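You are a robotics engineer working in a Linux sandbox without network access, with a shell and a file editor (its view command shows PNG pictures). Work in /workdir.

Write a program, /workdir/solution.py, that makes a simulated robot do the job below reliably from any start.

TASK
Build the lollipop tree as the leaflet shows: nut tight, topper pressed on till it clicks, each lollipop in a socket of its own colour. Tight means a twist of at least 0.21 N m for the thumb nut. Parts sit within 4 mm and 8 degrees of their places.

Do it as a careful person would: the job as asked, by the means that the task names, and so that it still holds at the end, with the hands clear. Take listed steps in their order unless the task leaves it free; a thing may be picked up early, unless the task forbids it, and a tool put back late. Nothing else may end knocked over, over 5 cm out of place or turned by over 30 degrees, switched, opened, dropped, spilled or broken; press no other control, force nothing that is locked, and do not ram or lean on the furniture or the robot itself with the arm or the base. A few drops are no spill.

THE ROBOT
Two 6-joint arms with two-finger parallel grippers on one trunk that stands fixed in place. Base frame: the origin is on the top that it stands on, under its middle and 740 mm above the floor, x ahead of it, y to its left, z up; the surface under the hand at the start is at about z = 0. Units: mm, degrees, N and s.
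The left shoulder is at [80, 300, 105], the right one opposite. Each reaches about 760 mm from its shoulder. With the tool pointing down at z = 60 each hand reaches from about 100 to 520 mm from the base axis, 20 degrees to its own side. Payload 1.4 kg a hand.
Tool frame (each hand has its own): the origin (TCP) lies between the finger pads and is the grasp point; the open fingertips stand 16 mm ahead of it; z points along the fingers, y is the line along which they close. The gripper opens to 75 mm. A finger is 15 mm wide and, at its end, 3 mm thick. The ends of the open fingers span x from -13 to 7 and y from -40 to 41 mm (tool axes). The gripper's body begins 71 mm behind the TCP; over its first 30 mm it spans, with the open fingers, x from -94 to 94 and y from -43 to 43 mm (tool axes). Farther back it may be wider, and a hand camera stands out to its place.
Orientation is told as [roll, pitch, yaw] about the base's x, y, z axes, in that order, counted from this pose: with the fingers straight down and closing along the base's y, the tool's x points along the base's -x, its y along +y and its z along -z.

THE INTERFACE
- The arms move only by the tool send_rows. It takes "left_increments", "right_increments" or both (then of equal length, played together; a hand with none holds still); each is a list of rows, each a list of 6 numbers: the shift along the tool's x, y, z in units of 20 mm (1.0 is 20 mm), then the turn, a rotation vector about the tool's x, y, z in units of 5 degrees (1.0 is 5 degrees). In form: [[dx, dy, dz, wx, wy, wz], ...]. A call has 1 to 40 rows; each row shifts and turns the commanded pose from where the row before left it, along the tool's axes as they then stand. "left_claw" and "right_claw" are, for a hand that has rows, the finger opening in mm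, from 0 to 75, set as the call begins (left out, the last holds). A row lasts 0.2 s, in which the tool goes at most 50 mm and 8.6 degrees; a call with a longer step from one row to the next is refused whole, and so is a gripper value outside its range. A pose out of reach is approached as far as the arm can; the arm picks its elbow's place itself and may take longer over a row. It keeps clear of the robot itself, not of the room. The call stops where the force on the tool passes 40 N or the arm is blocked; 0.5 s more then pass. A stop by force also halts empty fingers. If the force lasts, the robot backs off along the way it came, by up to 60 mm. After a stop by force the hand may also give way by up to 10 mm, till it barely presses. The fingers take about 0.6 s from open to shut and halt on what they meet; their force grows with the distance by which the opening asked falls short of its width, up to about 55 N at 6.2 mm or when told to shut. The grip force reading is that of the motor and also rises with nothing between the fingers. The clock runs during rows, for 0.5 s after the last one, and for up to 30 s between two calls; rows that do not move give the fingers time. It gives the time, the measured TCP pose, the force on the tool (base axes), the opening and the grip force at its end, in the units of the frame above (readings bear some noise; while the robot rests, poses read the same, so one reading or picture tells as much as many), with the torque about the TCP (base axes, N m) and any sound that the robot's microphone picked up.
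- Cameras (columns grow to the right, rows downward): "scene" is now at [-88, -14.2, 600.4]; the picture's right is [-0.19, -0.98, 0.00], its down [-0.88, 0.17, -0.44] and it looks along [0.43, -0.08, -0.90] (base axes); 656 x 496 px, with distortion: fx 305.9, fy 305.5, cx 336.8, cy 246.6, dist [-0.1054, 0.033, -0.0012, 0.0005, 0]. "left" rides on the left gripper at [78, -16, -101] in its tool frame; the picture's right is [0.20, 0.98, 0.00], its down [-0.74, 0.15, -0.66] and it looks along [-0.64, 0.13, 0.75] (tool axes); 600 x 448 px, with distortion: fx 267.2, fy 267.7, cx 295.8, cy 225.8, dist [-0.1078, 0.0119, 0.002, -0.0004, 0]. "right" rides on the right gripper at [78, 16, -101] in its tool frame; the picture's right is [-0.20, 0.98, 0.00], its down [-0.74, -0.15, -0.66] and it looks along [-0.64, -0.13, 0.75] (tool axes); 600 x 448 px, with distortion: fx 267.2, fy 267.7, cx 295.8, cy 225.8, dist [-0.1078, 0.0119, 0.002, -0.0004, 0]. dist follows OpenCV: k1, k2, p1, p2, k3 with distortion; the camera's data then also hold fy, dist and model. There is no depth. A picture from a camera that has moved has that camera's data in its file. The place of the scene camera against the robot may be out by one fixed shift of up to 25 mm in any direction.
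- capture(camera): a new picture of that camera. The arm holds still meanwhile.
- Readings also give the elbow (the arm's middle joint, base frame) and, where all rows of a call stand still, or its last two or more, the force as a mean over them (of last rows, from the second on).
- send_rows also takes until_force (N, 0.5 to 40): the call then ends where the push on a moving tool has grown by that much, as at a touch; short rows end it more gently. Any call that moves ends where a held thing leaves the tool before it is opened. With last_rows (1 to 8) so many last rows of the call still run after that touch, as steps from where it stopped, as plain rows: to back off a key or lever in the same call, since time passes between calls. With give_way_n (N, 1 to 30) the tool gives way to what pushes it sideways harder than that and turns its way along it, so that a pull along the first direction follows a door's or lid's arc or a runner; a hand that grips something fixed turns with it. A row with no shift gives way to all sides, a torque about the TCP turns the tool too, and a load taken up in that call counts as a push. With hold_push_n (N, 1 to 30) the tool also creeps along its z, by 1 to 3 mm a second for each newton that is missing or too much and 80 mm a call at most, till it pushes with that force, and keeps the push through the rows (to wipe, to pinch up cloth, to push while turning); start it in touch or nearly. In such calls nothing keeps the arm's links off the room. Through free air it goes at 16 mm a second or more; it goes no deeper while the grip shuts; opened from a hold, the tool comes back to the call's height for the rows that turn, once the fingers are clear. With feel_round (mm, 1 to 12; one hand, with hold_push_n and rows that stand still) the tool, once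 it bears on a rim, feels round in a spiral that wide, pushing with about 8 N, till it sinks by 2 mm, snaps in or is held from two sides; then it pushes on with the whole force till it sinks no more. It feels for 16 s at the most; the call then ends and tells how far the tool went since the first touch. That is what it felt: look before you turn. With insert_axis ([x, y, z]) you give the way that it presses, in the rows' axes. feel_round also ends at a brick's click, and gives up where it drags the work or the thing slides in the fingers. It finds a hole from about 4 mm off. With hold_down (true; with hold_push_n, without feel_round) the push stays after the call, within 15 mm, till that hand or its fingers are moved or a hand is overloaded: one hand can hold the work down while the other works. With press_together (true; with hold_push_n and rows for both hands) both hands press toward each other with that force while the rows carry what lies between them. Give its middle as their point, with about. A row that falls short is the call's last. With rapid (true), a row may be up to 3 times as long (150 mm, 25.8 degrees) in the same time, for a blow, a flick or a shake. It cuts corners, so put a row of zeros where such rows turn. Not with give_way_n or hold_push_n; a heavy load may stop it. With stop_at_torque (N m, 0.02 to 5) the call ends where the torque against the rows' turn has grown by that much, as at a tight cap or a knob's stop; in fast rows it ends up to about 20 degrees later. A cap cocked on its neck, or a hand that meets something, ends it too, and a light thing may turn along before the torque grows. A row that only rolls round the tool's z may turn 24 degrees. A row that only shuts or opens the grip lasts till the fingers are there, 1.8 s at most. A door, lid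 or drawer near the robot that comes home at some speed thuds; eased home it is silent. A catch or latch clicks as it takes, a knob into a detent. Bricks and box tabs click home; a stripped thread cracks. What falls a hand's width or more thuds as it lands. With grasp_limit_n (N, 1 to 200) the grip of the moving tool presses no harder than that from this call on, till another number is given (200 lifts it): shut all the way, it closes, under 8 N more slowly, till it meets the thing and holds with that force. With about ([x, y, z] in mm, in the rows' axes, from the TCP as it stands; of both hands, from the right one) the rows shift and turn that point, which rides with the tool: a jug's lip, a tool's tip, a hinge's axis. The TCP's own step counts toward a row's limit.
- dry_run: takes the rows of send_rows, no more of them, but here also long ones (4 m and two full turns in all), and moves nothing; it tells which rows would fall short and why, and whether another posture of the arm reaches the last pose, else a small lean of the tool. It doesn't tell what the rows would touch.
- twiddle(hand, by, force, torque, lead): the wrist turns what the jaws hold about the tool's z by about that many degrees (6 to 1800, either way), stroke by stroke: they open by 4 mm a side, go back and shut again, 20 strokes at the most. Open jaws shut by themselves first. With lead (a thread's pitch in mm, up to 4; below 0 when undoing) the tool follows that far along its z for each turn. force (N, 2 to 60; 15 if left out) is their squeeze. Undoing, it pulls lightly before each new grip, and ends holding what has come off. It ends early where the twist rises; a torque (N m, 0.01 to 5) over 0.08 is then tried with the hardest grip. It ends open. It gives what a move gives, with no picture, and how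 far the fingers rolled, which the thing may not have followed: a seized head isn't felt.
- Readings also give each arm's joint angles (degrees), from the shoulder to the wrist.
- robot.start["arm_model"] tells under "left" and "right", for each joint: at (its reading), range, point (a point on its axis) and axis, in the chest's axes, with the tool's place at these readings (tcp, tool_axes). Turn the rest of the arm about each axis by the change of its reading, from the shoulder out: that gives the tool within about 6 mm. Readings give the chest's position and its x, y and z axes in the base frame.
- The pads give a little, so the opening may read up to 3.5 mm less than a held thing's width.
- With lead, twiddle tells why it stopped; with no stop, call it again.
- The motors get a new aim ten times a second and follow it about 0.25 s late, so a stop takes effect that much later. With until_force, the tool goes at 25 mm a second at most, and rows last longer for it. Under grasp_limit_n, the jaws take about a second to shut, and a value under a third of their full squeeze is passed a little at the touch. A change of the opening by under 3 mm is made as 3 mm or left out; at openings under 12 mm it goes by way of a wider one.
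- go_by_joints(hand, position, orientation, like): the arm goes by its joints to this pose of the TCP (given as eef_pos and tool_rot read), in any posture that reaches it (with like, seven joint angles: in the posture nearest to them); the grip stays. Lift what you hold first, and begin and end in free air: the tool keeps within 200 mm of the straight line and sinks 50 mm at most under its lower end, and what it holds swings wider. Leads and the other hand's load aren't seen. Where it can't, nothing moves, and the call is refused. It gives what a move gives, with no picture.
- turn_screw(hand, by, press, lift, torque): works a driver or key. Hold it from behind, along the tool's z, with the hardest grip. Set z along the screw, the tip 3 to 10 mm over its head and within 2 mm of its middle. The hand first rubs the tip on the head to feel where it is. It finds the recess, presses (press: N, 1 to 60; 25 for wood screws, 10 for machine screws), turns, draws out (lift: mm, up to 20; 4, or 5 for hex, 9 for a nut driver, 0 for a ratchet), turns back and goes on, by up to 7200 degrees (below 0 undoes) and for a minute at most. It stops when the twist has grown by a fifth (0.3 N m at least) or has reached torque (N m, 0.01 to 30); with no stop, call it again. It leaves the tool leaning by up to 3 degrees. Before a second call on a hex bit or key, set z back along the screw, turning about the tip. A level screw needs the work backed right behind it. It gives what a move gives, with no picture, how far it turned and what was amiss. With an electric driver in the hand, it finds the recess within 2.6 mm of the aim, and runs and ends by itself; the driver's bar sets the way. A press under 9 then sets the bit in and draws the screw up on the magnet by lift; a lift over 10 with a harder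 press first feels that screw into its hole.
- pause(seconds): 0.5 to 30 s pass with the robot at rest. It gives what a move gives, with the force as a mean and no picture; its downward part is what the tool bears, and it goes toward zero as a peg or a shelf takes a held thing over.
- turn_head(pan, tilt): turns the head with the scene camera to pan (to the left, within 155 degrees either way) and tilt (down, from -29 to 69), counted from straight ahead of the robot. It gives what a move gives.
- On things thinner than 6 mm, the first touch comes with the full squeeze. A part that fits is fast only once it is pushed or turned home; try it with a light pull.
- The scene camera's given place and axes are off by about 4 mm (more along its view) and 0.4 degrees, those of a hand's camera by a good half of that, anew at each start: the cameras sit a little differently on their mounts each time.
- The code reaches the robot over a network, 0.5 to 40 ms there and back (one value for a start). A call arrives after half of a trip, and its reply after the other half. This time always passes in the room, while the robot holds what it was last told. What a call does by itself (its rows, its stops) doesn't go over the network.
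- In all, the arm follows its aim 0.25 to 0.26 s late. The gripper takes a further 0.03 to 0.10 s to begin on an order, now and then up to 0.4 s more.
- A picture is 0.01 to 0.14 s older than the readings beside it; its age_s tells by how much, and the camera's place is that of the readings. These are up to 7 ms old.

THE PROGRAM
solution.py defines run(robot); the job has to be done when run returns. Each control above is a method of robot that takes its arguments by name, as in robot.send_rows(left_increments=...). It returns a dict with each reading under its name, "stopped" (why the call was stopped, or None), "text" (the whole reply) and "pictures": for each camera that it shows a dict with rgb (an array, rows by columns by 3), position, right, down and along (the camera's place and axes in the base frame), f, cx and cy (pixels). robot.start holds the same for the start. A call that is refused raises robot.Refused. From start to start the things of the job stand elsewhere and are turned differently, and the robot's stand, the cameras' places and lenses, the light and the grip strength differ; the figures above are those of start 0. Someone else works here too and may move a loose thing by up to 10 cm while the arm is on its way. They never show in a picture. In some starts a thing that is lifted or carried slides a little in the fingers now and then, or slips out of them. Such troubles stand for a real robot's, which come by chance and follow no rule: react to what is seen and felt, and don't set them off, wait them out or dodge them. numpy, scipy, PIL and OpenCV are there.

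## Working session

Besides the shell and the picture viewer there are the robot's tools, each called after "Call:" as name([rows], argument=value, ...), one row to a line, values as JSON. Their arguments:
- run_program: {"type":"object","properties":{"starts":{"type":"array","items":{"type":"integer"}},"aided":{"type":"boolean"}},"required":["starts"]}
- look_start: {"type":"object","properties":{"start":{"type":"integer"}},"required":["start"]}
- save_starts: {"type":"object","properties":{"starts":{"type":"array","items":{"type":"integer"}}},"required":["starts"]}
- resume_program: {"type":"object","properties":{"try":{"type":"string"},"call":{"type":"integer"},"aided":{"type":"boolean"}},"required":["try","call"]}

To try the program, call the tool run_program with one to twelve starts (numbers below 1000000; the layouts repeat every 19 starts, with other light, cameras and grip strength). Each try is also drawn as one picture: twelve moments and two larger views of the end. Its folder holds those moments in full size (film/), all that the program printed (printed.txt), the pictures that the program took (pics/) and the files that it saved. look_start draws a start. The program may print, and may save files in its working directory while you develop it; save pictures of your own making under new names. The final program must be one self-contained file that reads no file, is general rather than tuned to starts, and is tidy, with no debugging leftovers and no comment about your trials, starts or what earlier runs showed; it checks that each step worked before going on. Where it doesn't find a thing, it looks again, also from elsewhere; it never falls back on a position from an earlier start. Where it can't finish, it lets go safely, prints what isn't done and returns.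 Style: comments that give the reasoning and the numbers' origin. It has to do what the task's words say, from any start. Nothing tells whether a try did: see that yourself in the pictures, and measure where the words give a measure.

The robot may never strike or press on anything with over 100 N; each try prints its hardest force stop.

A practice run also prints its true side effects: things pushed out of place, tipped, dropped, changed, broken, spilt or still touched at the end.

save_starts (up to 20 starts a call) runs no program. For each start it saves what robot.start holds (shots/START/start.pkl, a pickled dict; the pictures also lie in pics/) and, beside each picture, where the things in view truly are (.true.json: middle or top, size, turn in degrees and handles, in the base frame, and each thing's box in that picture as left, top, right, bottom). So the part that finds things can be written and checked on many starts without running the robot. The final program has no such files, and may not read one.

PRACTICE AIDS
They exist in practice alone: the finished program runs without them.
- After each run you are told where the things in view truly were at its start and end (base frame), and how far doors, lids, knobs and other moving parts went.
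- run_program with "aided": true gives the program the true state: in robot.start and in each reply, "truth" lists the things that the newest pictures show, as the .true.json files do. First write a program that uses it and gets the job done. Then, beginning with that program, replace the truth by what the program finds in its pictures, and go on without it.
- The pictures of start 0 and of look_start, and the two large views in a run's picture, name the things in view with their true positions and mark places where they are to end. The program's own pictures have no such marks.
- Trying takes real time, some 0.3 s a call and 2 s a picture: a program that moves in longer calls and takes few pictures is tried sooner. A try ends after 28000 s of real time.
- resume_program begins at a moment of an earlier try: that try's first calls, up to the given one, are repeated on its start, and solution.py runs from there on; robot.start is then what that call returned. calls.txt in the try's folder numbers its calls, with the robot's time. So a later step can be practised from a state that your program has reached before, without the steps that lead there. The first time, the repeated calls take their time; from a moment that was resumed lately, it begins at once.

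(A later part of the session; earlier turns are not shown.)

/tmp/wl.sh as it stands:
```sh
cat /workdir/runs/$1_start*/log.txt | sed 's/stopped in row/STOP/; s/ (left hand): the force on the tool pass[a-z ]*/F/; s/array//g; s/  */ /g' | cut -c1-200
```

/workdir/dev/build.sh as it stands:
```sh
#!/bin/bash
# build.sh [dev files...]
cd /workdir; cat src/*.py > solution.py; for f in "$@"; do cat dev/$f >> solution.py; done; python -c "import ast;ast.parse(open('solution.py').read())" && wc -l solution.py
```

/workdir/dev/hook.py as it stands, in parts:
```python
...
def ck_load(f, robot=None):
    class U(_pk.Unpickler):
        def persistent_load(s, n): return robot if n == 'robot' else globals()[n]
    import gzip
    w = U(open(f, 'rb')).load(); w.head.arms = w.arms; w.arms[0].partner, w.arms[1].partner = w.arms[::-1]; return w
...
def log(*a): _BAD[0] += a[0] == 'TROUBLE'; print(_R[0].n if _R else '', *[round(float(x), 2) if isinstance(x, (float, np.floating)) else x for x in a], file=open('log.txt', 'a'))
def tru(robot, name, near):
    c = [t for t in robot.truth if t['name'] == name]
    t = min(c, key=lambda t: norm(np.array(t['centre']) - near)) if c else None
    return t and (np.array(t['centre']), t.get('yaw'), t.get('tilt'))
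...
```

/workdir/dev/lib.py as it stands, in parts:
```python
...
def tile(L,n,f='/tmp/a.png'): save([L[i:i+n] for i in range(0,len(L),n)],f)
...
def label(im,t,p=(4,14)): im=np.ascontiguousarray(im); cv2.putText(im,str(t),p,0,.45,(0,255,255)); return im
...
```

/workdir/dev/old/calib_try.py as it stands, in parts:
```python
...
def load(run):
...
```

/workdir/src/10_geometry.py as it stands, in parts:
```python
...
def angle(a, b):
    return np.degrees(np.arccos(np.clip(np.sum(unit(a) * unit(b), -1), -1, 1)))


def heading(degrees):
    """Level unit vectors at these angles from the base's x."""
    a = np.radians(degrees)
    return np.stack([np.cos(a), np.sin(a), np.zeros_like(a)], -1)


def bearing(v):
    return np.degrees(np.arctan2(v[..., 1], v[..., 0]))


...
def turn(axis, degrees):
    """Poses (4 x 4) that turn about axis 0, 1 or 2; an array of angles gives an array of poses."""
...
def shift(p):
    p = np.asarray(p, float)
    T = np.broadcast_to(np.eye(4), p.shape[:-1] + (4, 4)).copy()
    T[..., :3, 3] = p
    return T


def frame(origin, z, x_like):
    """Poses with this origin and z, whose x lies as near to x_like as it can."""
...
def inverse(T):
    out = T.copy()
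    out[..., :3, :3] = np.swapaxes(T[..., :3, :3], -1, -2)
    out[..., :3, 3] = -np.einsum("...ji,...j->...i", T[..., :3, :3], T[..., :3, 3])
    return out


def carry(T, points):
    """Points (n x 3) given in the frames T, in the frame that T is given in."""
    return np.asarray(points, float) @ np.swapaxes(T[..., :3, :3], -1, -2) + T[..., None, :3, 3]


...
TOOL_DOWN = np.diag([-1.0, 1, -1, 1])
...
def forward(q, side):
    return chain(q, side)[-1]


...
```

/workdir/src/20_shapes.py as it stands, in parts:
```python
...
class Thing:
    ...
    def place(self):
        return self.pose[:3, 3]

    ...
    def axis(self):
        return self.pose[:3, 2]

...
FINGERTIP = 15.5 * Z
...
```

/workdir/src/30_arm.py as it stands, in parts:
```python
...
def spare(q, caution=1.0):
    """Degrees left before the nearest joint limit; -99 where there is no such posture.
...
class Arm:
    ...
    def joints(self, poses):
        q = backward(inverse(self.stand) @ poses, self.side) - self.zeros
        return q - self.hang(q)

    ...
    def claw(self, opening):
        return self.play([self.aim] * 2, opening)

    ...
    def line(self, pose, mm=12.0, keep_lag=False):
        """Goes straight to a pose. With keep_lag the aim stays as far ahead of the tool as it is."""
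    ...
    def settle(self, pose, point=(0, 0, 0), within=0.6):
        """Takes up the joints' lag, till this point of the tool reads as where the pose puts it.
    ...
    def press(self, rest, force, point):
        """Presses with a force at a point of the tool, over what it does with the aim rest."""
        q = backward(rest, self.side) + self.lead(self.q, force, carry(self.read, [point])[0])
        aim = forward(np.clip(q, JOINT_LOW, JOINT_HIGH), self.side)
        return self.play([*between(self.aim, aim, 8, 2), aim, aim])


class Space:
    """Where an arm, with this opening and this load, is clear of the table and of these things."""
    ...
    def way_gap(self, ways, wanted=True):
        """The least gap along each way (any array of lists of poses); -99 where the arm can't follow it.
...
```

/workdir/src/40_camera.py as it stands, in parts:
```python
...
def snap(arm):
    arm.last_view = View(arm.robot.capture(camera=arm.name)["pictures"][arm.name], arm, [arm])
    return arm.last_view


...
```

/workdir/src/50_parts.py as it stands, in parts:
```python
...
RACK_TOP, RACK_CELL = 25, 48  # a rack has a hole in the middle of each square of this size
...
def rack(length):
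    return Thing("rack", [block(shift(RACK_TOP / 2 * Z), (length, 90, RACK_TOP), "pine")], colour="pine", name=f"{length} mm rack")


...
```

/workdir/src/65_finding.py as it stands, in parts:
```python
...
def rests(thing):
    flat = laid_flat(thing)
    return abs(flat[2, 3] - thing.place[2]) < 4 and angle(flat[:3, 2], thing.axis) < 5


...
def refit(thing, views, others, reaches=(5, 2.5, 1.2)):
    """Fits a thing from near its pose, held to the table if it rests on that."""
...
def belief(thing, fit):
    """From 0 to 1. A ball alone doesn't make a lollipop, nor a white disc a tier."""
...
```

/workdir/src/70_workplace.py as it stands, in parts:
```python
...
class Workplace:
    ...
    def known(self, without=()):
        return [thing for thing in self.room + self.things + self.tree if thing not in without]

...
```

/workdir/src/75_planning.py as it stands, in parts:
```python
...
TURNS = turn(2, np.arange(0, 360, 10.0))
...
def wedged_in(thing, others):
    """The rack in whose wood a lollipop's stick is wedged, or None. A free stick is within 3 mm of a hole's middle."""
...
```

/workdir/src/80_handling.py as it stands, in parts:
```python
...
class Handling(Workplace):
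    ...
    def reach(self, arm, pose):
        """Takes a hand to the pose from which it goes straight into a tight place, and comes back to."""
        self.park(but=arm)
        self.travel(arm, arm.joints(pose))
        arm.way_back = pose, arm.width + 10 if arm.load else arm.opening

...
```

View /workdir/runs/053_start0/film.png

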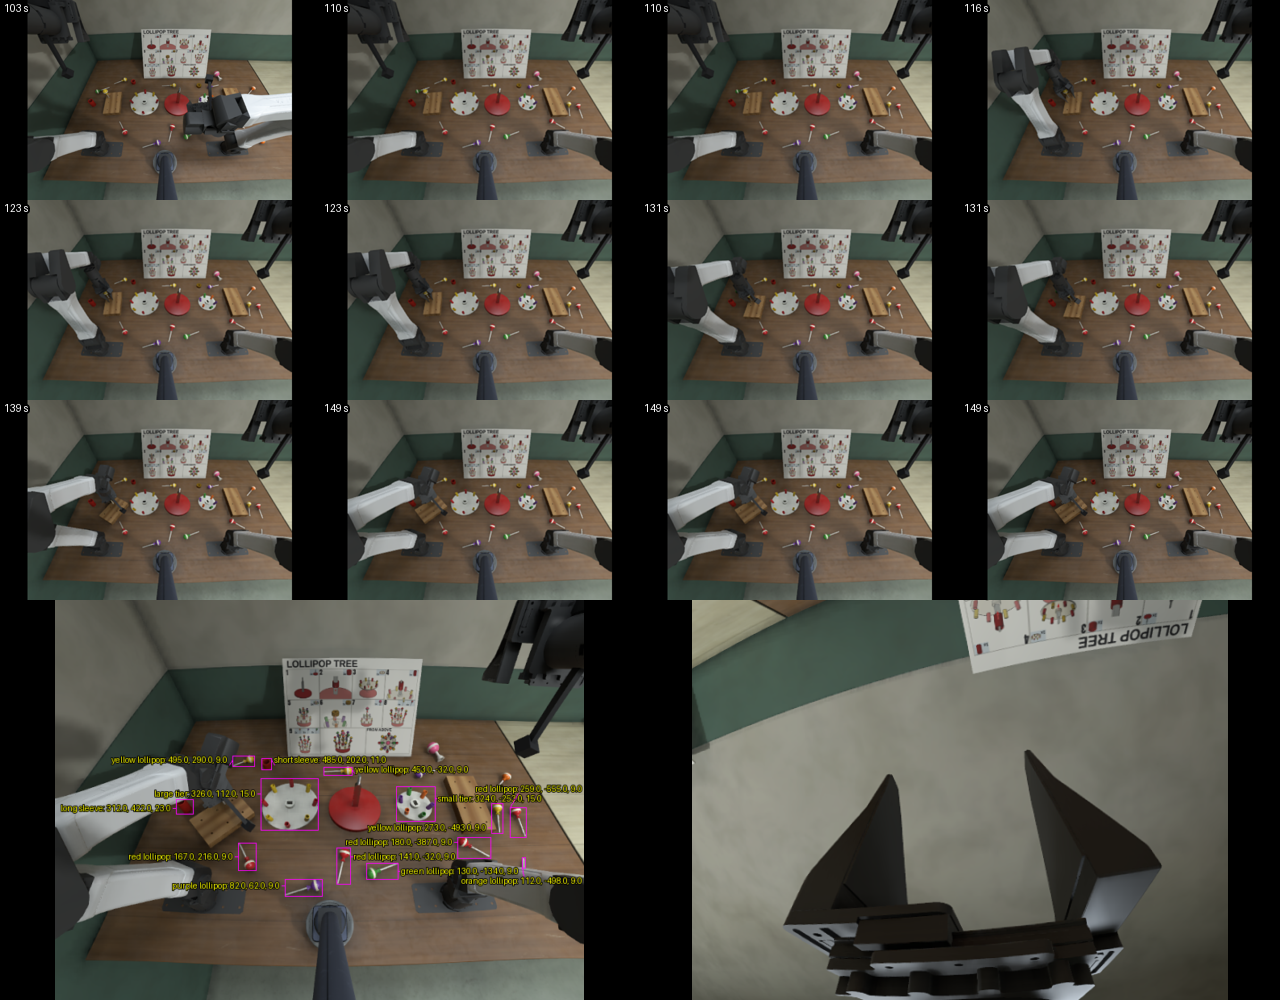

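```bash
cd /workdir; cat > dev/e17.py <<'E'
def experiment(robot, w):
    w.play = 12; w.searched = None; w.failed = []
    for a in w.arms: a.width = 0; a.aim = a.read
    thing = [t for t in w.things if wedged_in(t, w.things)][0]; rack = wedged_in(thing, w.things)
    arm = w.arms[0]; P = 10; PAD = np.array([-4, 0, -2.0]); CORN = np.array([[-5, 0, 15.5], [6.5, 0, 15.5]])
    leans = np.arange(-35, 33, 5.0)
    def way_for(thing, u):
        g = thing.place + thing.axis * (RACK_TOP + 15 - thing.place[2]) / thing.axis[2]
        poses = frame(g, -Z, u) @ turn(1, -leans) @ shift(-PAD)
        low = carry(poses, CORN)[..., 2].min(-1)
        return shift((RACK_TOP - low)[:, None] * Z + np.linspace(0, 12, len(leans))[:, None] * u) @ poses
    u = heading(232)
    for stroke in range(3):
        way = way_for(thing, u)
        log('gap', Space(arm, w.known([thing, rack]), 36).way_gap(way), spare(arm.joints(way)).min())
        arm.claw(40); w.reach(arm, shift(75 * Z) @ way[0]); v = snap(arm)
        f = refit(thing, [v], w.known([thing]), (12, 8, 4, 1.5)); log('seen', belief(thing, f), f.pose[:3, 3], f.pose[:3, 2] * 57); thing.pose = f.pose
        way = way_for(thing, u); rests = forward(arm.joints(way), arm.side)
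        arm.line(shift(10 * Z) @ way[0]); arm.settle(shift(3 * Z) @ way[0], FINGERTIP); snap(arm)
        def rep(s, stopped, pose):
            log(s, stopped and stopped[:60], (carry(arm.pose, [PAD]) - carry(pose, [PAD]))[0], round(angle(arm.pose[:3, 2], way[0][:3, 2]), 1), arm.force, arm.opening, tru(robot, thing.name, thing.place) if snap(arm) else 0)
        rep('down', arm.press(rests[0], -P * Z, FINGERTIP), way[0])
        rep('shut', arm.claw(0), way[0])
        for pose, rest in zip(way[1:], rests[1:]):
            rep('lever', arm.press(rest, -P * Z, FINGERTIP), pose)
        held = arm.pose
        rep('rest', arm.line(held), way[-1])
        if stroke == 2 or tru(robot, thing.name, thing.place)[0][2] > 68: break
        rep('open', arm.claw(40), way[-1])
        arm.line(shift(75 * Z) @ held)
        thing.pose = shift(8 * Z + 15 * u) @ thing.pose
    for h in (12, 25):
        rep('lift', arm.line(shift(h * Z) @ held, 4), way[-1])
E
dev/build.sh hook.py e17.py
```

```text
2833 solution.py
```

Call:
resume_program(try="023_start0", call=60, aided=true)

```text
start 0: the program ran to its end; ended at 111 s after 1 calls; force stops 0; side effects: none; picture: runs/054_start0/film.png
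truly, at the start (base frame, mm): short sleeve middle [485.0, 202.0, 11.0], turned -13.0 degrees; long sleeve middle [312.0, 422.0, 23.0], turned -7.0 degrees; large tier middle [325.0, 115.0, 15.0], turned -89.0 degrees; small tier middle [324.0, -253.0, 15.0], turned 13.0 degrees; red lollipop middle [141.0, -32.0, 9.0], turned 76.0 degrees; yellow lollipop middle [273.0, -493.0, 9.0], turned 78.0 degrees; red lollipop middle [259.0, -555.0, 9.0], turned 91.0 degrees; yellow lollipop middle [348.0, 326.0, 51.0], turned 108.0 degrees; red lollipop middle [180.0, -387.0, 9.0], turned 151.0 degrees; yellow lollipop middle [453.0, -32.0, 9.0], turned -5.0 degrees; red lollipop middle [167.0, 216.0, 9.0], turned -56.0 degrees; yellow lollipop middle [495.0, 290.0, 9.0], turned 19.0 degrees; green lollipop middle [130.0, -134.0, 9.0], turned -158.0 degrees; purple lollipop middle [82.0, 62.0, 9.0], turned 15.0 degrees; orange lollipop middle [112.0, -498.0, 9.0], turned -120.0 degrees; green lollipop middle [424.0, 395.0, 9.0], turned -146.0 degrees
truly, at the end (base frame, mm): short sleeve middle [485.0, 202.0, 11.0], turned -13.0 degrees; long sleeve middle [312.0, 422.0, 23.0], turned -7.0 degrees; large tier middle [325.0, 115.0, 15.0], turned -89.0 degrees; small tier middle [324.0, -253.0, 15.0], turned 13.0 degrees; red lollipop middle [141.0, -32.0, 9.0], turned 76.0 degrees; yellow lollipop middle [273.0, -493.0, 9.0], turned 78.0 degrees; red lollipop middle [259.0, -555.0, 9.0], turned 91.0 degrees; yellow lollipop middle [348.0, 326.0, 51.0], turned 108.0 degrees; red lollipop middle [180.0, -387.0, 9.0], turned 151.0 degrees; yellow lollipop middle [453.0, -32.0, 9.0], turned -5.0 degrees; red lollipop middle [167.0, 216.0, 9.0], turned -56.0 degrees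; yellow lollipop middle [495.0, 290.0, 9.0], turned 19.0 degrees; green lollipop middle [130.0, -134.0, 9.0], turned -158.0 degrees; purple lollipop middle [82.0, 62.0, 9.0], turned 15.0 degrees; orange lollipop middle [112.0, -498.0, 9.0], turned -120.0 degrees; green lollipop middle [424.0, 395.0, 9.0], turned -146.0 degrees
sume(robot))
         ~~~~~~~~~~^^^^^^^^^^^^^^^^^^^^^^^
  File "solution.py", line 2816, in experiment
    arm.claw(40); w.reach(arm, shift(75 * Z) @ way[0]); v = snap(arm)
                  ~~~~~~~^^^^^^^^^^^^^^^^^^^^^^^^^^^^^
  File "solution.py", line 2043, in reach
    self.travel(arm, arm.joints(pose))
    ~~~~~~~~~~~^^^^^^^^^^^^^^^^^^^^^^^
  File "solution.py", line 1591, in travel
    raise Trouble("a place is out of the arm's reach")
<run_path>.Trouble: a place is out of the arm's reach
```

```bash
cd /workdir; bash /tmp/wl.sh 054
```

```text
60 gap 9.409398794452414 3.14
```

```bash
cd /workdir; sed -i 's/w.reach(arm, shift(75 \* Z) @ way\[0\])/w.reach(arm, shift(75 * Z) @ way[3])/; s/heading(232)/heading(238)/' dev/e17.py; dev/build.sh hook.py e17.py
```

```text
2833 solution.py
```

Call:
resume_program(try="023_start0", call=60, aided=true)

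```text
start 0: the program ran to its end; ended at 223 s after 129 calls; force stops 6, the hardest at 47 N; side effects: none; picture: runs/055_start0/film.png
truly, at the start (base frame, mm): short sleeve middle [485.0, 202.0, 11.0], turned -13.0 degrees; long sleeve middle [312.0, 422.0, 23.0], turned -7.0 degrees; large tier middle [325.0, 115.0, 15.0], turned -89.0 degrees; small tier middle [324.0, -253.0, 15.0], turned 13.0 degrees; red lollipop middle [141.0, -32.0, 9.0], turned 76.0 degrees; yellow lollipop middle [273.0, -493.0, 9.0], turned 78.0 degrees; red lollipop middle [259.0, -555.0, 9.0], turned 91.0 degrees; yellow lollipop middle [348.0, 326.0, 51.0], turned 108.0 degrees; red lollipop middle [180.0, -387.0, 9.0], turned 151.0 degrees; yellow lollipop middle [453.0, -32.0, 9.0], turned -5.0 degrees; red lollipop middle [167.0, 216.0, 9.0], turned -56.0 degrees; yellow lollipop middle [495.0, 290.0, 9.0], turned 19.0 degrees; green lollipop middle [130.0, -134.0, 9.0], turned -158.0 degrees; purple lollipop middle [82.0, 62.0, 9.0], turned 15.0 degrees; orange lollipop middle [112.0, -498.0, 9.0], turned -120.0 degrees; green lollipop middle [424.0, 395.0, 9.0], turned -146.0 degrees
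truly, at the end (base frame, mm): short sleeve middle [485.0, 202.0, 11.0], turned -13.0 degrees; long sleeve middle [312.0, 422.0, 23.0], turned -7.0 degrees; large tier middle [321.0, 81.0, 15.0], turned -91.0 degrees; small tier middle [324.0, -253.0, 15.0], turned 13.0 degrees; red lollipop middle [141.0, -32.0, 9.0], turned 76.0 degrees; yellow lollipop middle [273.0, -493.0, 9.0], turned 78.0 degrees; red lollipop middle [259.0, -555.0, 9.0], turned 91.0 degrees; yellow lollipop middle [281.0, 284.0, 51.0], turned -72.0 degrees; red lollipop middle [180.0, -387.0, 9.0], turned 151.0 degrees; yellow lollipop middle [453.0, -32.0, 9.0], turned -5.0 degrees; red lollipop middle [167.0, 216.0, 9.0], turned -56.0 degrees; yellow lollipop middle [495.0, 290.0, 9.0], turned 19.0 degrees; green lollipop middle [130.0, -134.0, 9.0], turned -158.0 degrees; purple lollipop middle [82.0, 62.0, 9.0], turned 15.0 degrees; orange lollipop middle [112.0, -498.0, 9.0], turned -120.0 degrees; green lollipop middle [424.0, 395.0, 9.0], turned -146.0 degrees
```

```bash
cd /workdir; bash /tmp/wl.sh 055
```

```text
60 gap 11.590128216861345 5.59
63 seen 0.41 [342.2 330.1 83.2] [ -0.5 -1.3 -57. ]
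71 down None [ 1.5 2.4 -0.8] 1.2 [-0.3 0.6 8.9] 39.9 (([348., 326., 51.]), 118.0, 0)
73 shut None [ 1.2 4.4 -0.7] 1.5 [ 3.7 4.2 15.8] 3.3 (([346., 327., 51.]), 117.0, 1)
75 lever None [ 2.6 6.7 -0.7] 6.2 [ 4. 12.8 16.7] 3.3 (([347., 329., 51.]), 116.0, 3)
77 lever None [ 5.2 6.7 -0.1] 11.5 [-2.2 3.1 7.4] 3.0 (([347., 327., 52.]), 118.0, 6)
79 lever None [3.7 5.4 1.3] 16.0 [-2.5 2.9 10.5] 3.0 (([344., 323., 53.]), 120.0, 8)
81 lever None [2.3 3.4 1.6] 20.2 [-3.4 1.3 10.2] 3.3 (([341., 319., 53.]), 134.0, 11)
83 lever None [1.9 1.2 1.5] 25.2 [-0.3 0.7 6.1] 3.3 (([340., 314., 52.]), 137.0, 13)
85 lever None [ 0.9 3.9 -0.4] 30.7 [-0.5 0.3 4.1] 3.0 (([338., 316., 49.]), 155.0, 18)
87 lever None [-1.5 4.7 -0.3] 35.5 [ 0.7 -0.5 7.5] 3.3 (([336., 316., 48.]), 165.0, 23)
89 lever STOP 2F[-6.9 -1.7 5.6] 33.5 [ 0.2 -2.6 1.3] 3.3 (([330., 309., 55.]), 169.0, 22)
91 lever STOP 9F[ -7.5 -12.5 8.2] 39.6 [ 0.4 5.9 11.6] 3.0 (([329., 295., 58.]), 168.0, 26)
93 lever STOP 5F[ -7.4 -15.1 7.2] 41.4 [ 0.6 -1.5 -3. ] 3.0 (([328., 293., 57.]), 168.0, 27)
95 lever STOP 4F[ -5.3 -14.3 8.3] 44.0 [-0.2 1.6 0.1] 3.0 (([330., 293., 58.]), 168.0, 30)
97 lever None [-0.2 2.4 2. ] 60.5 [-2.4 -0.6 23.3] 3.0 (([334., 306., 51.]), 164.0, 45)
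99 lever None [-2.4 0.8 -0.5] 64.6 [-0.3 -0.9 12.2] 3.6 (([332., 305., 48.]), 162.0, 50)
101 rest STOP 2F[-0.9 -3.3 3.3] 63.6 [ 1.2 -1.1 -4.6] 3.3 (([332., 301., 51.]), 162.0, 49)
103 open None [-3.1 -7.8 5.1] 62.0 [ 0.5 -0.8 -0.2] 39.6 (([325., 300., 53.]), 163.0, 42)
104 gap 17.579307894936868 7.74
107 seen 0.0 [332.8 320.5 91.8] [ -0.5 -1.3 -57. ]
111 down STOP 7F[ 6. -16.3 69.1] 9.8 [-1.6 0.6 0.8] 39.6 (([328., 327., 51.]), -62.0, 4)
113 shut None [ 3.1 -13.5 64.8] 8.3 [-1.2 -0.7 2.3] 0.0 (([327., 327., 51.]), -60.0, 6)
115 lever None [ 8.1 12.8 -1.3] 8.0 [ 2.7 3.3 15.8] 0.0 (([325., 329., 51.]), -57.0, 6)
117 lever None [ 7.8 12.3 -1.1] 12.9 [ 1.4 2.3 16. ] 0.0 (([324., 327., 51.]), -57.0, 4)
119 lever None [ 7.5 11.5 -1.4] 18.0 [ 1.8 1.9 16.6] 0.0 (([323., 324., 51.]), -56.0, 4)
121 lever None [ 7.3 11.1 -1.5] 22.4 [ 1.7 2.7 16.5] 0.0 (([322., 323., 51.]), -57.0, 7)
123 lever None [ 8.1 12.8 -1.3] 28.1 [ 2.2 3.9 15.4] 0.0 (([321., 322., 51.]), -59.0, 8)
125 lever None [10. 15.3 -1.5] 33.9 [ 2.4 3. 15.8] 0.0 (([320., 321., 51.]), -60.0, 8)
127 lever None [ 8.6 14.7 -0.7] 38.2 [ 2.4 4. 15.3] 0.0 (([316., 318., 51.]), -61.0, 8)
129 lever None [ 9.8 16.2 -0.4] 43.7 [ 2.1 4.6 15.1] 0.0 (([315., 316., 51.]), -59.0, 8)
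131 lever None [ 9.2 16.3 -0.6] 48.8 [ 0.8 2.7 14.1] 0.0 (([312., 312., 51.]), -55.0, 8)
133 lever None [ 8.8 15.8 -0.8] 53.6 [ 2.2 2.9 14.5] 0.0 (([310., 307., 51.]), -52.0, 8)
135 lever None [ -6. 15.3 -15.2] 57.0 [2.5 2.3 5.6] 0.0 (([296., 292., 51.]), -44.0, 6)
137 lever None [-11.4 12.8 -19.4] 60.1 [2.5 3. 3.9] 0.0 (([289., 285., 51.]), -43.0, 6)
139 lever None [-10.9 14.2 -16.5] 65.4 [2.5 4.5 5.1] 0.0 (([285., 283., 51.]), -46.0, 8)
141 rest None [ -6.4 21.3 -19.7] 67.7 [1.3 1.5 2.9] 0.0 (([285., 284., 51.]), -47.0, 6)
143 open None [-11.1 26. -18.9] 68.2 [ 0.5 -0.3 3.7] 39.9 (([286., 284., 51.]), -42.0, 6)
144 gap 21.91711271137409 9.62
147 seen 0.0 [325.6 307.5 99.8] [ -0.1 -1.4 -57. ]
155 down None [ 1. 0.8 -0.9] 0.7 [-1. -0.3 9.2] 39.9 (([285., 284., 51.]), -40.0, 6)
157 shut None [ 1.1 3. -0.8] 1.2 [-0.4 -0.7 10. ] 0.0 (([284., 283., 51.]), -39.0, 6)
159 lever None [ 1.1 3.5 -0.9] 5.6 [0.5 0.9 9.7] 0.0 (([284., 283., 51.]), -39.0, 6)
161 lever None [ 1. 2.9 -0.9] 10.2 [0. 0.3 9.8] 0.0 (([284., 283., 51.]), -39.0, 6)
163 lever None [ 0.8 2.4 -1. ] 15.1 [-0.4 1.1 9.8] 0.0 (([284., 283., 51.]), -39.0, 6)
165 lever None [ 0.6 1.9 -0.7] 19.8 [0.8 0.3 9.6] 0.0 (([284., 283., 51.]), -39.0, 6)
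167 lever None [ 0.1 1.8 -0.7] 24.8 [-0.8 0.5 9.3] 0.0 (([284., 283., 51.]), -39.0, 6)
169 lever None [ 0. 1.5 -1.1] 29.6 [-0.4 -0.7 9. ] 0.0 (([284., 283., 51.]), -39.0, 6)
171 lever None [-0.8 0.7 -1. ] 34.7 [-0.9 -0.2 9.8] 0.0 (([284., 284., 51.]), -39.0, 6)
173 lever None [-1.8 -0.3 -1. ] 39.0 [-0.1 -0.6 9.7] 0.0 (([284., 284., 51.]), -39.0, 6)
175 lever None [-2.3 -1.1 -0.9] 43.7 [-0.1 -0.8 10.4] 0.0 (([284., 284., 51.]), -39.0, 6)
177 lever None [-2.8 -1.7 -0.4] 48.7 [ 0. -0.2 9.4] 0.0 (([284., 284., 51.]), -39.0, 6)
179 lever None [-1.9 -0.9 -0.4] 53.8 [0.2 0.3 8.6] 0.0 (([283., 283., 51.]), -45.0, 7)
181 lever None [ 0.9 0.8 -0.6] 59.5 [2.3 0.1 8.5] 0.0 (([282., 283., 51.]), -54.0, 7)
183 lever None [ 2.9 1. -0.6] 64.9 [3.3 1.1 6.9] 0.0 (([281., 283., 51.]), -66.0, 7)
185 rest None [4.9 1. 1.1] 65.3 [-1.5 0.2 -0.5] 0.0 (([281., 284., 51.]), -72.0, 6)
187 lift None [ 3.8 1.7 11.1] 65.1 [-1.2 0.3 -2.1] 0.0 (([281., 284., 51.]), -72.0, 6)
189 lift None [ 4.7 2. 24.3] 65.1 [ 1. -0.5 -0.6] 0.0 (([281., 284., 51.]), -72.0, 6)
```

```bash
cd /workdir; cat > /tmp/p3.py <<'E'
exec(open('/workdir/dev/lib.py').read())
run=sys.argv[1]; a,b=int(sys.argv[2]),int(sys.argv[3]); step=int(sys.argv[4]) if len(sys.argv)>4 else 1
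L=pickle.load(open(f'/workdir/runs/{run}_start0/log.pkl','rb'))
files=sorted(glob.glob(f'/workdir/runs/{run}_start0/pics/*.png'),key=lambda f:int(os.path.basename(f).split('_')[0]))
files=[f for f in files if not os.path.basename(f).startswith('000')]
caps=[(i+60,kw,r) for i,(n,kw,r) in enumerate(L) if n=='capture']
files=files[-len(caps):]; ims=[]
for (i,kw,r),f in zip(caps,files):
    if a<=i<=b:
        t=[t for t in r.get('truth') or [] if t['name']=='yellow lollipop' and t['centre'][2]>15]
        s=f"{i} "+(f"{t[0]['centre']} {t[0].get('tilt')}" if t else '')
        ims.append(label(cv2.resize(cv2.imread(f)[60:420,90:510,::-1],None,fx=.9,fy=.9),s))
tile(ims[::step][:16],4)
E
python /tmp/p3.py 055 63 113 1; python /tmp/p3.py 055 77 113 1
```

```text
(no output)
```

View /tmp/a.png

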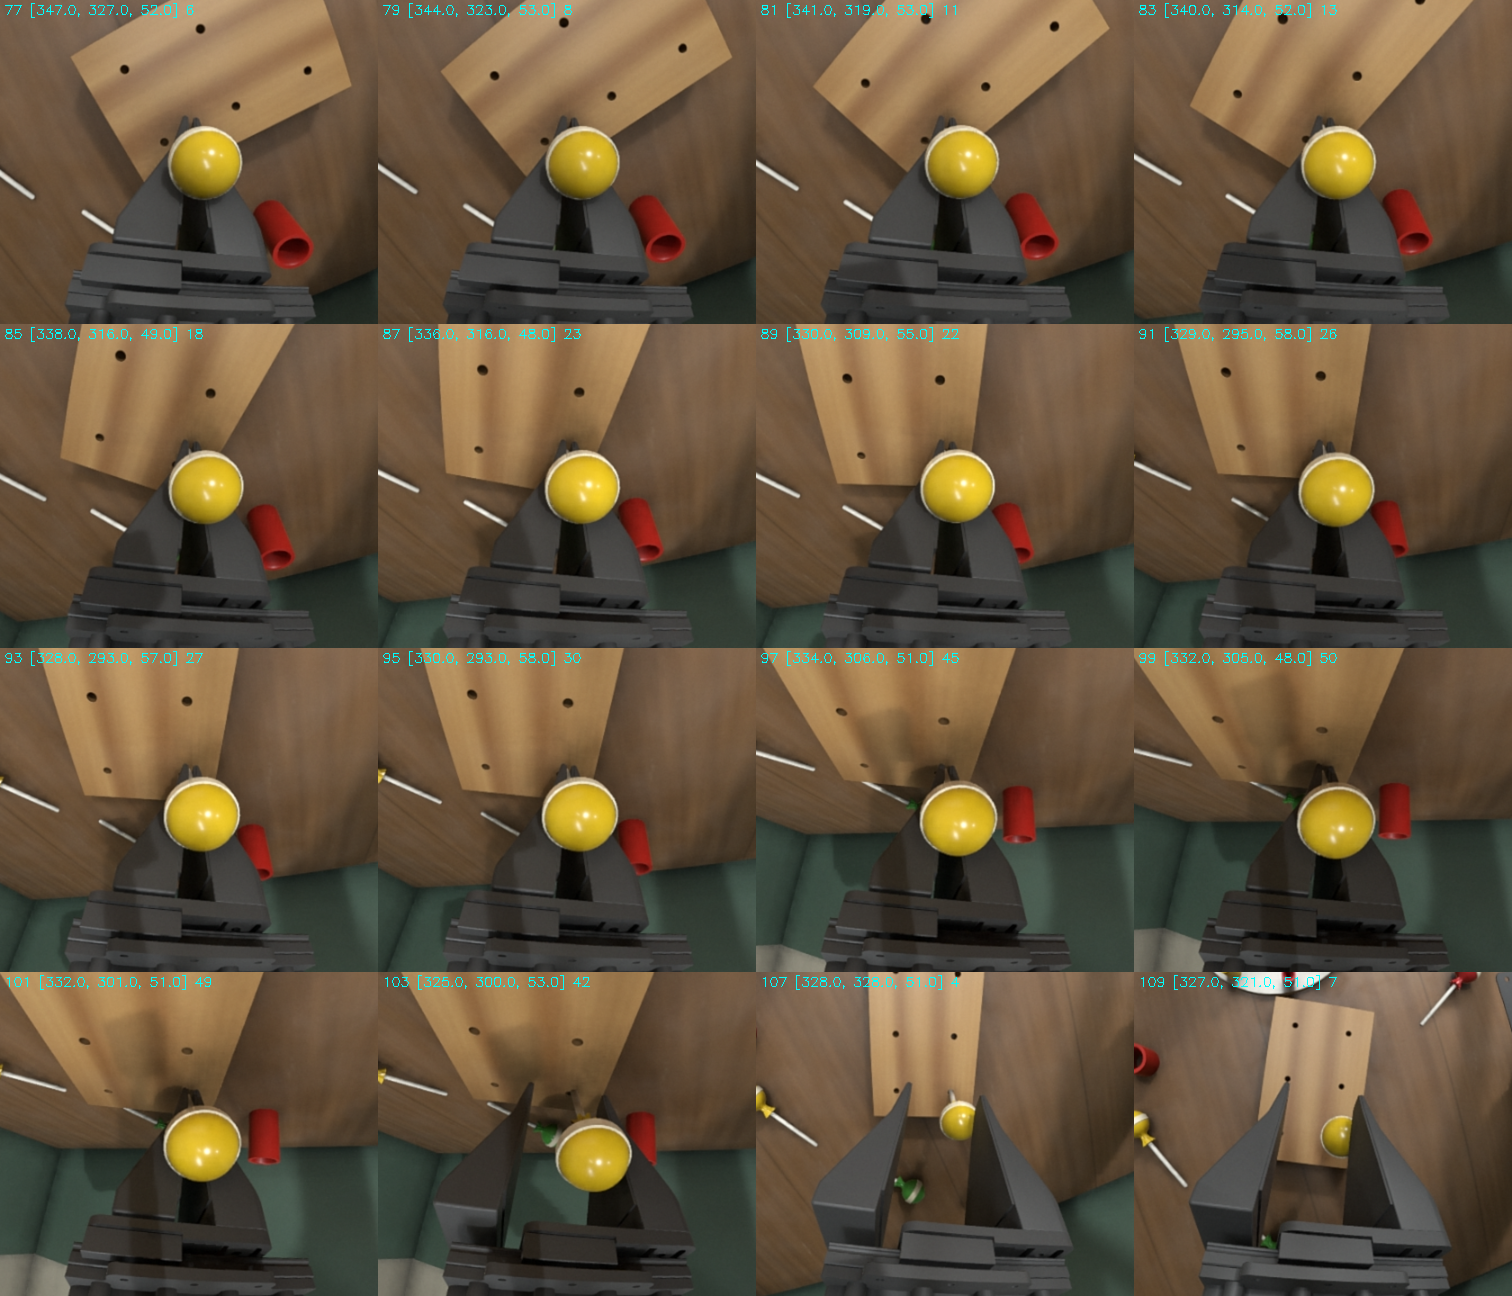

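```bash
cd /workdir; python - <<'E'
import cv2,glob,numpy as np
fs=sorted(glob.glob('runs/055_start0/film/*.png')); print(fs)
a=cv2.imread(fs[1]); print(a.shape)
ims=[cv2.resize(cv2.imread(f)[150:380,60:330],None,fx=2.2,fy=2.2,interpolation=cv2.INTER_CUBIC) for f in (fs[0],fs[5],fs[-1])]
cv2.imwrite('/tmp/a.png',np.hstack(ims))
E
```

```text
['runs/055_start0/film/00_103s.png', 'runs/055_start0/film/01_110s.png', 'runs/055_start0/film/02_124s.png', 'runs/055_start0/film/03_132s.png', 'runs/055_start0/film/04_139s.png', 'runs/055_start0/film/05_147s.png', 'runs/055_start0/film/06_166s.png', 'runs/055_start0/film/07_176s.png', 'runs/055_start0/film/08_186s.png', 'runs/055_start0/film/09_196s.png', 'runs/055_start0/film/10_219s.png', 'runs/055_start0/film/11_223s.png']
(400, 640, 3)
```

View /tmp/a.png

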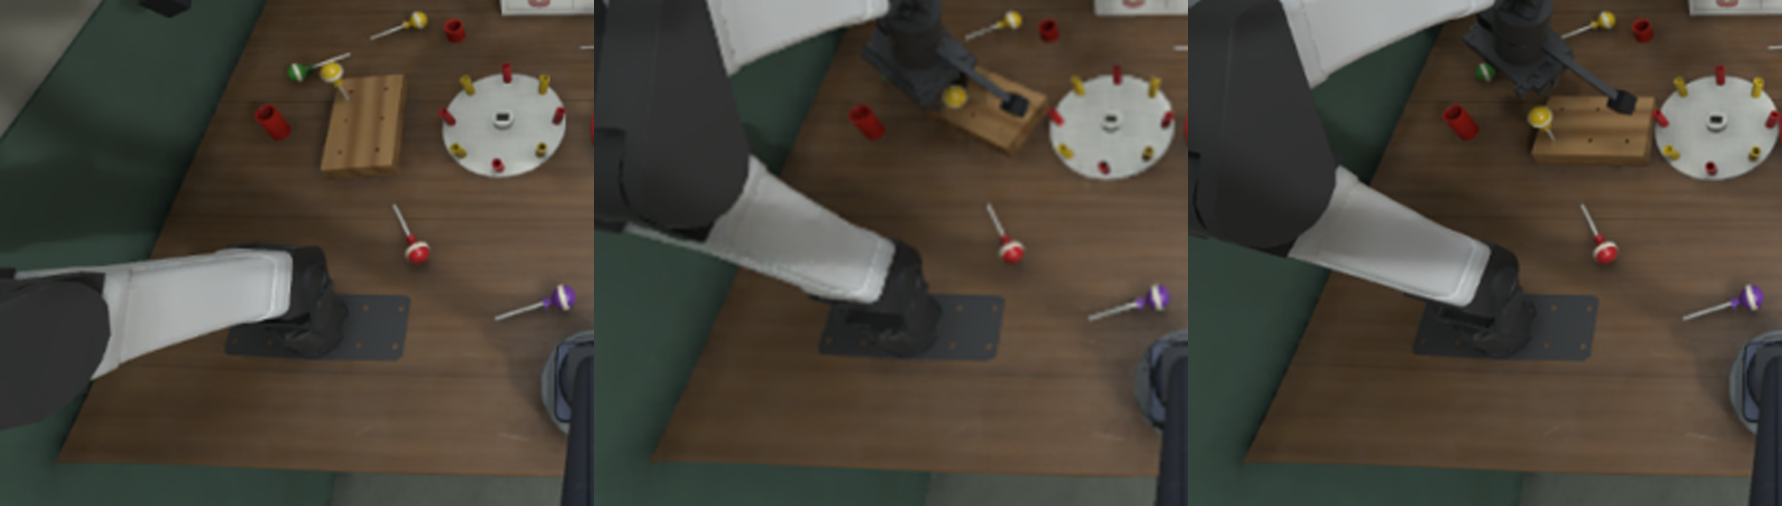

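```bash
cd /workdir; cat > dev/e18.py <<'E'
def experiment(robot, w):
    w.play = 12; w.searched = None; w.failed = []
    for a in w.arms: a.width = 0; a.aim = a.read
    thing = [t for t in w.things if wedged_in(t, w.things)][0]; rack = wedged_in(thing, w.things)
    arm = w.arms[0]; P = 12; CORN = np.array([[-5, 0, 15.5], [6.5, 0, 15.5]]); T = 29
    leans = np.arange(-T, 47, 5.0)
    def way_for(thing, u):
        turns = frame(0 * Z, -Z, u) @ turn(1, -leans) @ shift(-FINGERTIP)
        turns = shift(-carry(turns, CORN)[..., 2].min(-1)[:, None] * Z) @ turns
        h = thing.place[2] - RACK_TOP
        zb = (h - turns[0, 2, 3] - 20 * turns[0, 2, 0]) / turns[0, 2, 2]
        return shift(thing.place - carry(turns[0], [(20, 0, zb)])[0]) @ turns
    u = heading(198)
    for stroke in range(1):
        way = way_for(thing, u)
        log('gap', Space(arm, w.known([thing, rack]), 36).way_gap(way), spare(arm.joints(way)).min(), carry(way[0], CORN))
        arm.claw(36); w.reach(arm, shift(75 * Z) @ way[4]); v = snap(arm)
        f = refit(thing, [v], w.known([thing]), (12, 8, 4, 1.5)); log('seen', belief(thing, f), f.pose[:3, 3], f.pose[:3, 2] * 57); thing.pose = f.pose
        way = way_for(thing, u); rests = forward(arm.joints(way), arm.side)
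        arm.line(shift(10 * Z) @ way[0]); arm.settle(shift(3 * Z) @ way[0], FINGERTIP); snap(arm)
        def rep(s, stopped, pose):
            snap(arm); t = tru(robot, thing.name, thing.place)
            log(s, stopped and stopped[:60], (carry(arm.pose, [FINGERTIP]) - carry(pose, [FINGERTIP]))[0], round(angle(arm.pose[:3, 2], way[0][:3, 2]), 1), arm.force, arm.opening, t, t[0][2] - 44.9 * np.cos(np.radians(t[2])))
        rep('down', arm.press(rests[0], -P * Z, FINGERTIP), way[0])
        rep('shut', arm.claw(0), way[0])
        for pose, rest in [*zip(way[1:], rests[1:]), (way[-1], rests[-1])]:
            rep('lever', arm.press(rest, -P * Z, FINGERTIP), pose)
        held = arm.pose
    for h in (12, 30):
        rep('lift', arm.line(shift(h * Z) @ held, 4), way[-1])
E
dev/build.sh hook.py e18.py
```

```text
2830 solution.py
```

Call:
resume_program(try="023_start0", call=60, aided=true)

```text
start 0: the program ran to its end; ended at 114 s after 3 calls; force stops 0; side effects: none; picture: runs/056_start0/film.png
truly, at the start (base frame, mm): short sleeve middle [485.0, 202.0, 11.0], turned -13.0 degrees; long sleeve middle [312.0, 422.0, 23.0], turned -7.0 degrees; large tier middle [325.0, 115.0, 15.0], turned -89.0 degrees; small tier middle [324.0, -253.0, 15.0], turned 13.0 degrees; red lollipop middle [141.0, -32.0, 9.0], turned 76.0 degrees; yellow lollipop middle [273.0, -493.0, 9.0], turned 78.0 degrees; red lollipop middle [259.0, -555.0, 9.0], turned 91.0 degrees; yellow lollipop middle [348.0, 326.0, 51.0], turned 108.0 degrees; red lollipop middle [180.0, -387.0, 9.0], turned 151.0 degrees; yellow lollipop middle [453.0, -32.0, 9.0], turned -5.0 degrees; red lollipop middle [167.0, 216.0, 9.0], turned -56.0 degrees; yellow lollipop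 middle [495.0, 290.0, 9.0], turned 19.0 degrees; green lollipop middle [130.0, -134.0, 9.0], turned -158.0 degrees; purple lollipop middle [82.0, 62.0, 9.0], turned 15.0 degrees; orange lollipop middle [112.0, -498.0, 9.0], turned -120.0 degrees; green lollipop middle [424.0, 395.0, 9.0], turned -146.0 degrees
truly, at the end (base frame, mm): short sleeve middle [485.0, 202.0, 11.0], turned -13.0 degrees; long sleeve middle [312.0, 422.0, 23.0], turned -7.0 degrees; large tier middle [325.0, 115.0, 15.0], turned -89.0 degrees; small tier middle [324.0, -253.0, 15.0], turned 13.0 degrees; red lollipop middle [141.0, -32.0, 9.0], turned 76.0 degrees; yellow lollipop middle [273.0, -493.0, 9.0], turned 78.0 degrees; red lollipop middle [259.0, -555.0, 9.0], turned 91.0 degrees; yellow lollipop middle [348.0, 326.0, 51.0], turned 108.0 degrees; red lollipop middle [180.0, -387.0, 9.0], turned 151.0 degrees; yellow lollipop middle [453.0, -32.0, 9.0], turned -5.0 degrees; red lollipop middle [167.0, 216.0, 9.0], turned -56.0 degrees; yellow lollipop middle [495.0, 290.0, 9.0], turned 19.0 degrees; green lollipop middle [130.0, -134.0, 9.0], turned -158.0 degrees; purple lollipop middle [82.0, 62.0, 9.0], turned 15.0 degrees; orange lollipop middle [112.0, -498.0, 9.0], turned -120.0 degrees; green lollipop middle [424.0, 395.0, 9.0], turned -146.0 degrees
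Traceback (most recent call last):
  File "solution.py", line 2788, in run
    try: experiment(robot, _resume(robot))
         ~~~~~~~~~~^^^^^^^^^^^^^^^^^^^^^^^
  File "solution.py", line 2820, in experiment
    arm.line(shift(10 * Z) @ way[0]); arm.settle(shift(3 * Z) @ way[0], FINGERTIP); snap(arm)
    ~~~~~~~~^^^^^^^^^^^^^^^^^^^^^^^^
  File "solution.py", line 523, in line
    raise Trouble("a straight move leaves the arm's reach")
<run_path>.Trouble: a straight move leaves the arm's reach
```

```bash
cd /workdir; bash /tmp/wl.sh 056; python /tmp/p3.py 056 74 130 1
```

```text
60 gap -99.0 -0.17 [[339.3 328.3 25. ]
 [329.7 325.2 30.6]]
63 seen 0.82 [343.8 330.7 82.8] [ 1.4 0.9 -57. ]
Traceback (most recent call last):
  File "/tmp/p3.py", line 13, in <module>
    tile(ims[::step][:16],4)
    ~~~~^^^^^^^^^^^^^^^^^^^^
  File "<string>", line 43, in tile
  File "<string>", line 41, in save
ValueError: max() iterable argument is empty
```

View /tmp/a.png

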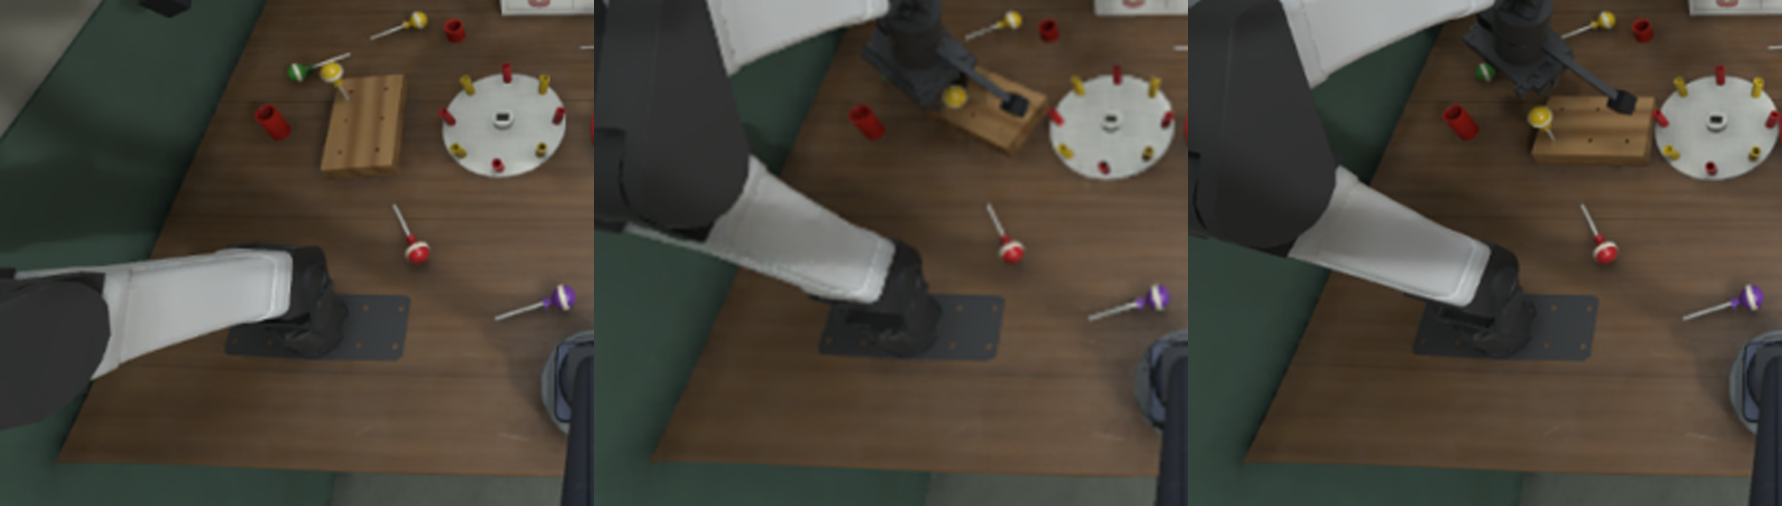

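```bash
cd /workdir; cat > /tmp/pw.py <<'E'
TIP_CORNERS = np.array([[-5, 0, 15.5], [6.5, 0, 15.5]])
def ways_for(thing, away, last=72):
    starts = (TURNS @ TOOL_DOWN @ turn(1, np.arange(22, 42, 3.0))[:, None]).reshape(-1, 4, 4)
    back = (thing.place[2] - RACK_TOP + carry(starts, TIP_CORNERS)[:, 0, 2] - 20 * starts[:, 2, 0]) / starts[:, 2, 2]
    starts = shift(thing.place) @ starts @ shift(-20 * X - back[:, None] * Z)
    tips = carry(starts, TIP_CORNERS)[:, 0]
    plane = frame(tips, Z, away)
    ways = plane[:, None] @ turn(1, np.linspace(0, last, 15)) @ (inverse(plane) @ starts)[:, None]
    ways = shift((RACK_TOP - carry(ways, TIP_CORNERS)[..., 2].min(-1))[..., None] * Z) @ ways
    return ways, (tips - thing.place) @ away
E
cat > /tmp/p2.py <<'E'
exec(open('/workdir/dev/lib.py').read())
def log(*a): print(*a)
w=ck_load('/workdir/runs/023_start0/ck_60_survey.pkl')
for a in w.arms: a.width=0
thing=[t for t in w.things if wedged_in(t,w.things)][0]; rk=wedged_in(thing,w.things)
exec(open('/tmp/pw.py').read())
arm=w.arms[0]
for last in (60,72):
    ways,lever=ways_for(thing,-rk.pose[:3,0],last)
    gaps=Space(arm,w.known([thing,rk]),36).way_gap(ways)
    for k in np.argsort(-np.where(gaps>4,lever,-99))[:10]: print(last,k,round(bearing(ways[k,0,:3,0])%360),round(angle(ways[k,0,:3,2],-Z)),lever[k].round(1),gaps[k].round(1),spare(arm.joints(ways[k])).min().round(1),ways[k,-1,:3,2], carry(inverse(rk.pose)@ways[k,0],TIP_CORNERS)[0])
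E
python /tmp/p2.py
```

```text
60 247 130 40 9.4 13.8 4.6 [ 0.43  0.57 -0.7 ] [25.95 40.28 24.78]
60 212 140 37 9.0 6.1 2.0 [ 0.44  0.47 -0.76] [26.31 35.85 24.77]
60 186 240 37 7.5 8.3 5.2 [ 0.56 -0.44 -0.7 ] [27.85 16.44 24.74]
60 211 130 37 7.3 14.0 6.4 [ 0.47  0.54 -0.69] [28.02 37.26 24.77]
60 246 120 40 6.9 12.4 9.9 [ 0.47  0.63 -0.61] [28.43 41.68 24.77]
60 149 230 34 6.7 9.5 3.2 [ 0.55 -0.34 -0.76] [28.63 20.31 24.75]
60 176 140 34 6.6 12.3 4.1 [ 0.48  0.45 -0.75] [28.75 33.37 24.76]
60 150 240 34 5.5 8.6 7.2 [ 0.6 -0.4 -0.7] [29.86 19.26 24.74]
60 210 120 37 5.4 12.4 11.5 [ 0.51  0.6  -0.62] [29.95 38.35 24.77]
60 175 130 34 5.3 14.0 8.3 [ 0.51  0.51 -0.69] [29.99 34.4  24.76]
72 247 130 40 9.4 12.6 4.6 [ 0.56  0.59 -0.58] [25.95 40.28 24.78]
72 212 140 37 9.0 6.1 2.0 [ 0.59  0.49 -0.65] [26.31 35.85 24.77]
72 186 240 37 7.5 6.3 5.2 [ 0.7  -0.43 -0.58] [27.85 16.44 24.74]
72 211 130 37 7.3 12.7 6.4 [ 0.6   0.56 -0.57] [28.02 37.26 24.77]
72 246 120 40 6.9 10.8 9.9 [ 0.59  0.64 -0.49] [28.43 41.68 24.77]
72 149 230 34 6.7 9.5 3.2 [ 0.7  -0.33 -0.64] [28.63 20.31 24.75]
72 176 140 34 6.6 12.3 4.1 [ 0.63  0.46 -0.63] [28.75 33.37 24.76]
72 150 240 34 5.5 6.6 7.2 [ 0.73 -0.39 -0.56] [29.86 19.26 24.74]
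72 210 120 37 5.4 10.8 10.1 [ 0.63  0.61 -0.48] [29.95 38.35 24.77]
72 175 130 34 5.3 12.7 8.3 [ 0.64  0.52 -0.56] [29.99 34.4  24.76]
```

```bash
cd /workdir; cat /tmp/pw.py > dev/e18.py; cat >> dev/e18.py <<'E'
def experiment(robot, w):
    w.play = 12; w.searched = None; w.failed = []
    for a in w.arms: a.width = 0; a.aim = a.read
    thing = [t for t in w.things if wedged_in(t, w.things)][0]; rack = wedged_in(thing, w.things)
    arm = w.arms[0]; P = 12; K = 149
    for stroke in range(1):
        way = ways_for(thing, -rack.pose[:3, 0])[0][K]
        arm.claw(36); w.reach(arm, shift(75 * Z) @ way[4]); v = snap(arm)
        f = refit(thing, [v], w.known([thing]), (12, 8, 4, 1.5)); log('seen', belief(thing, f), f.pose[:3, 3], f.pose[:3, 2] * 57); thing.pose = f.pose
        way = ways_for(thing, -rack.pose[:3, 0])[0][K]; rests = forward(arm.joints(way), arm.side)
        arm.line(shift(10 * Z) @ way[0]); arm.settle(shift(3 * Z) @ way[0], FINGERTIP); snap(arm)
        def rep(s, stopped, pose):
            snap(arm); t = tru(robot, thing.name, thing.place)
            log(s, stopped and stopped[:60], (carry(arm.pose, [FINGERTIP]) - carry(pose, [FINGERTIP]))[0], round(angle(arm.pose[:3, 2], way[0][:3, 2]), 1), arm.force, arm.opening, t, t[0][2] - 44.9 * np.cos(np.radians(t[2])))
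        rep('down', arm.press(rests[0], -P * Z, FINGERTIP), way[0])
        rep('shut', arm.claw(0), way[0])
        for pose, rest in [*zip(way[1:], rests[1:]), (way[-1], rests[-1])]:
            rep('lever', arm.press(rest, -P * Z, FINGERTIP), pose)
        held = arm.pose
    for h in (12, 30):
        rep('lift', arm.line(shift(h * Z) @ held, 4), way[-1])
E
dev/build.sh hook.py e18.py
```

```text
2831 solution.py
```

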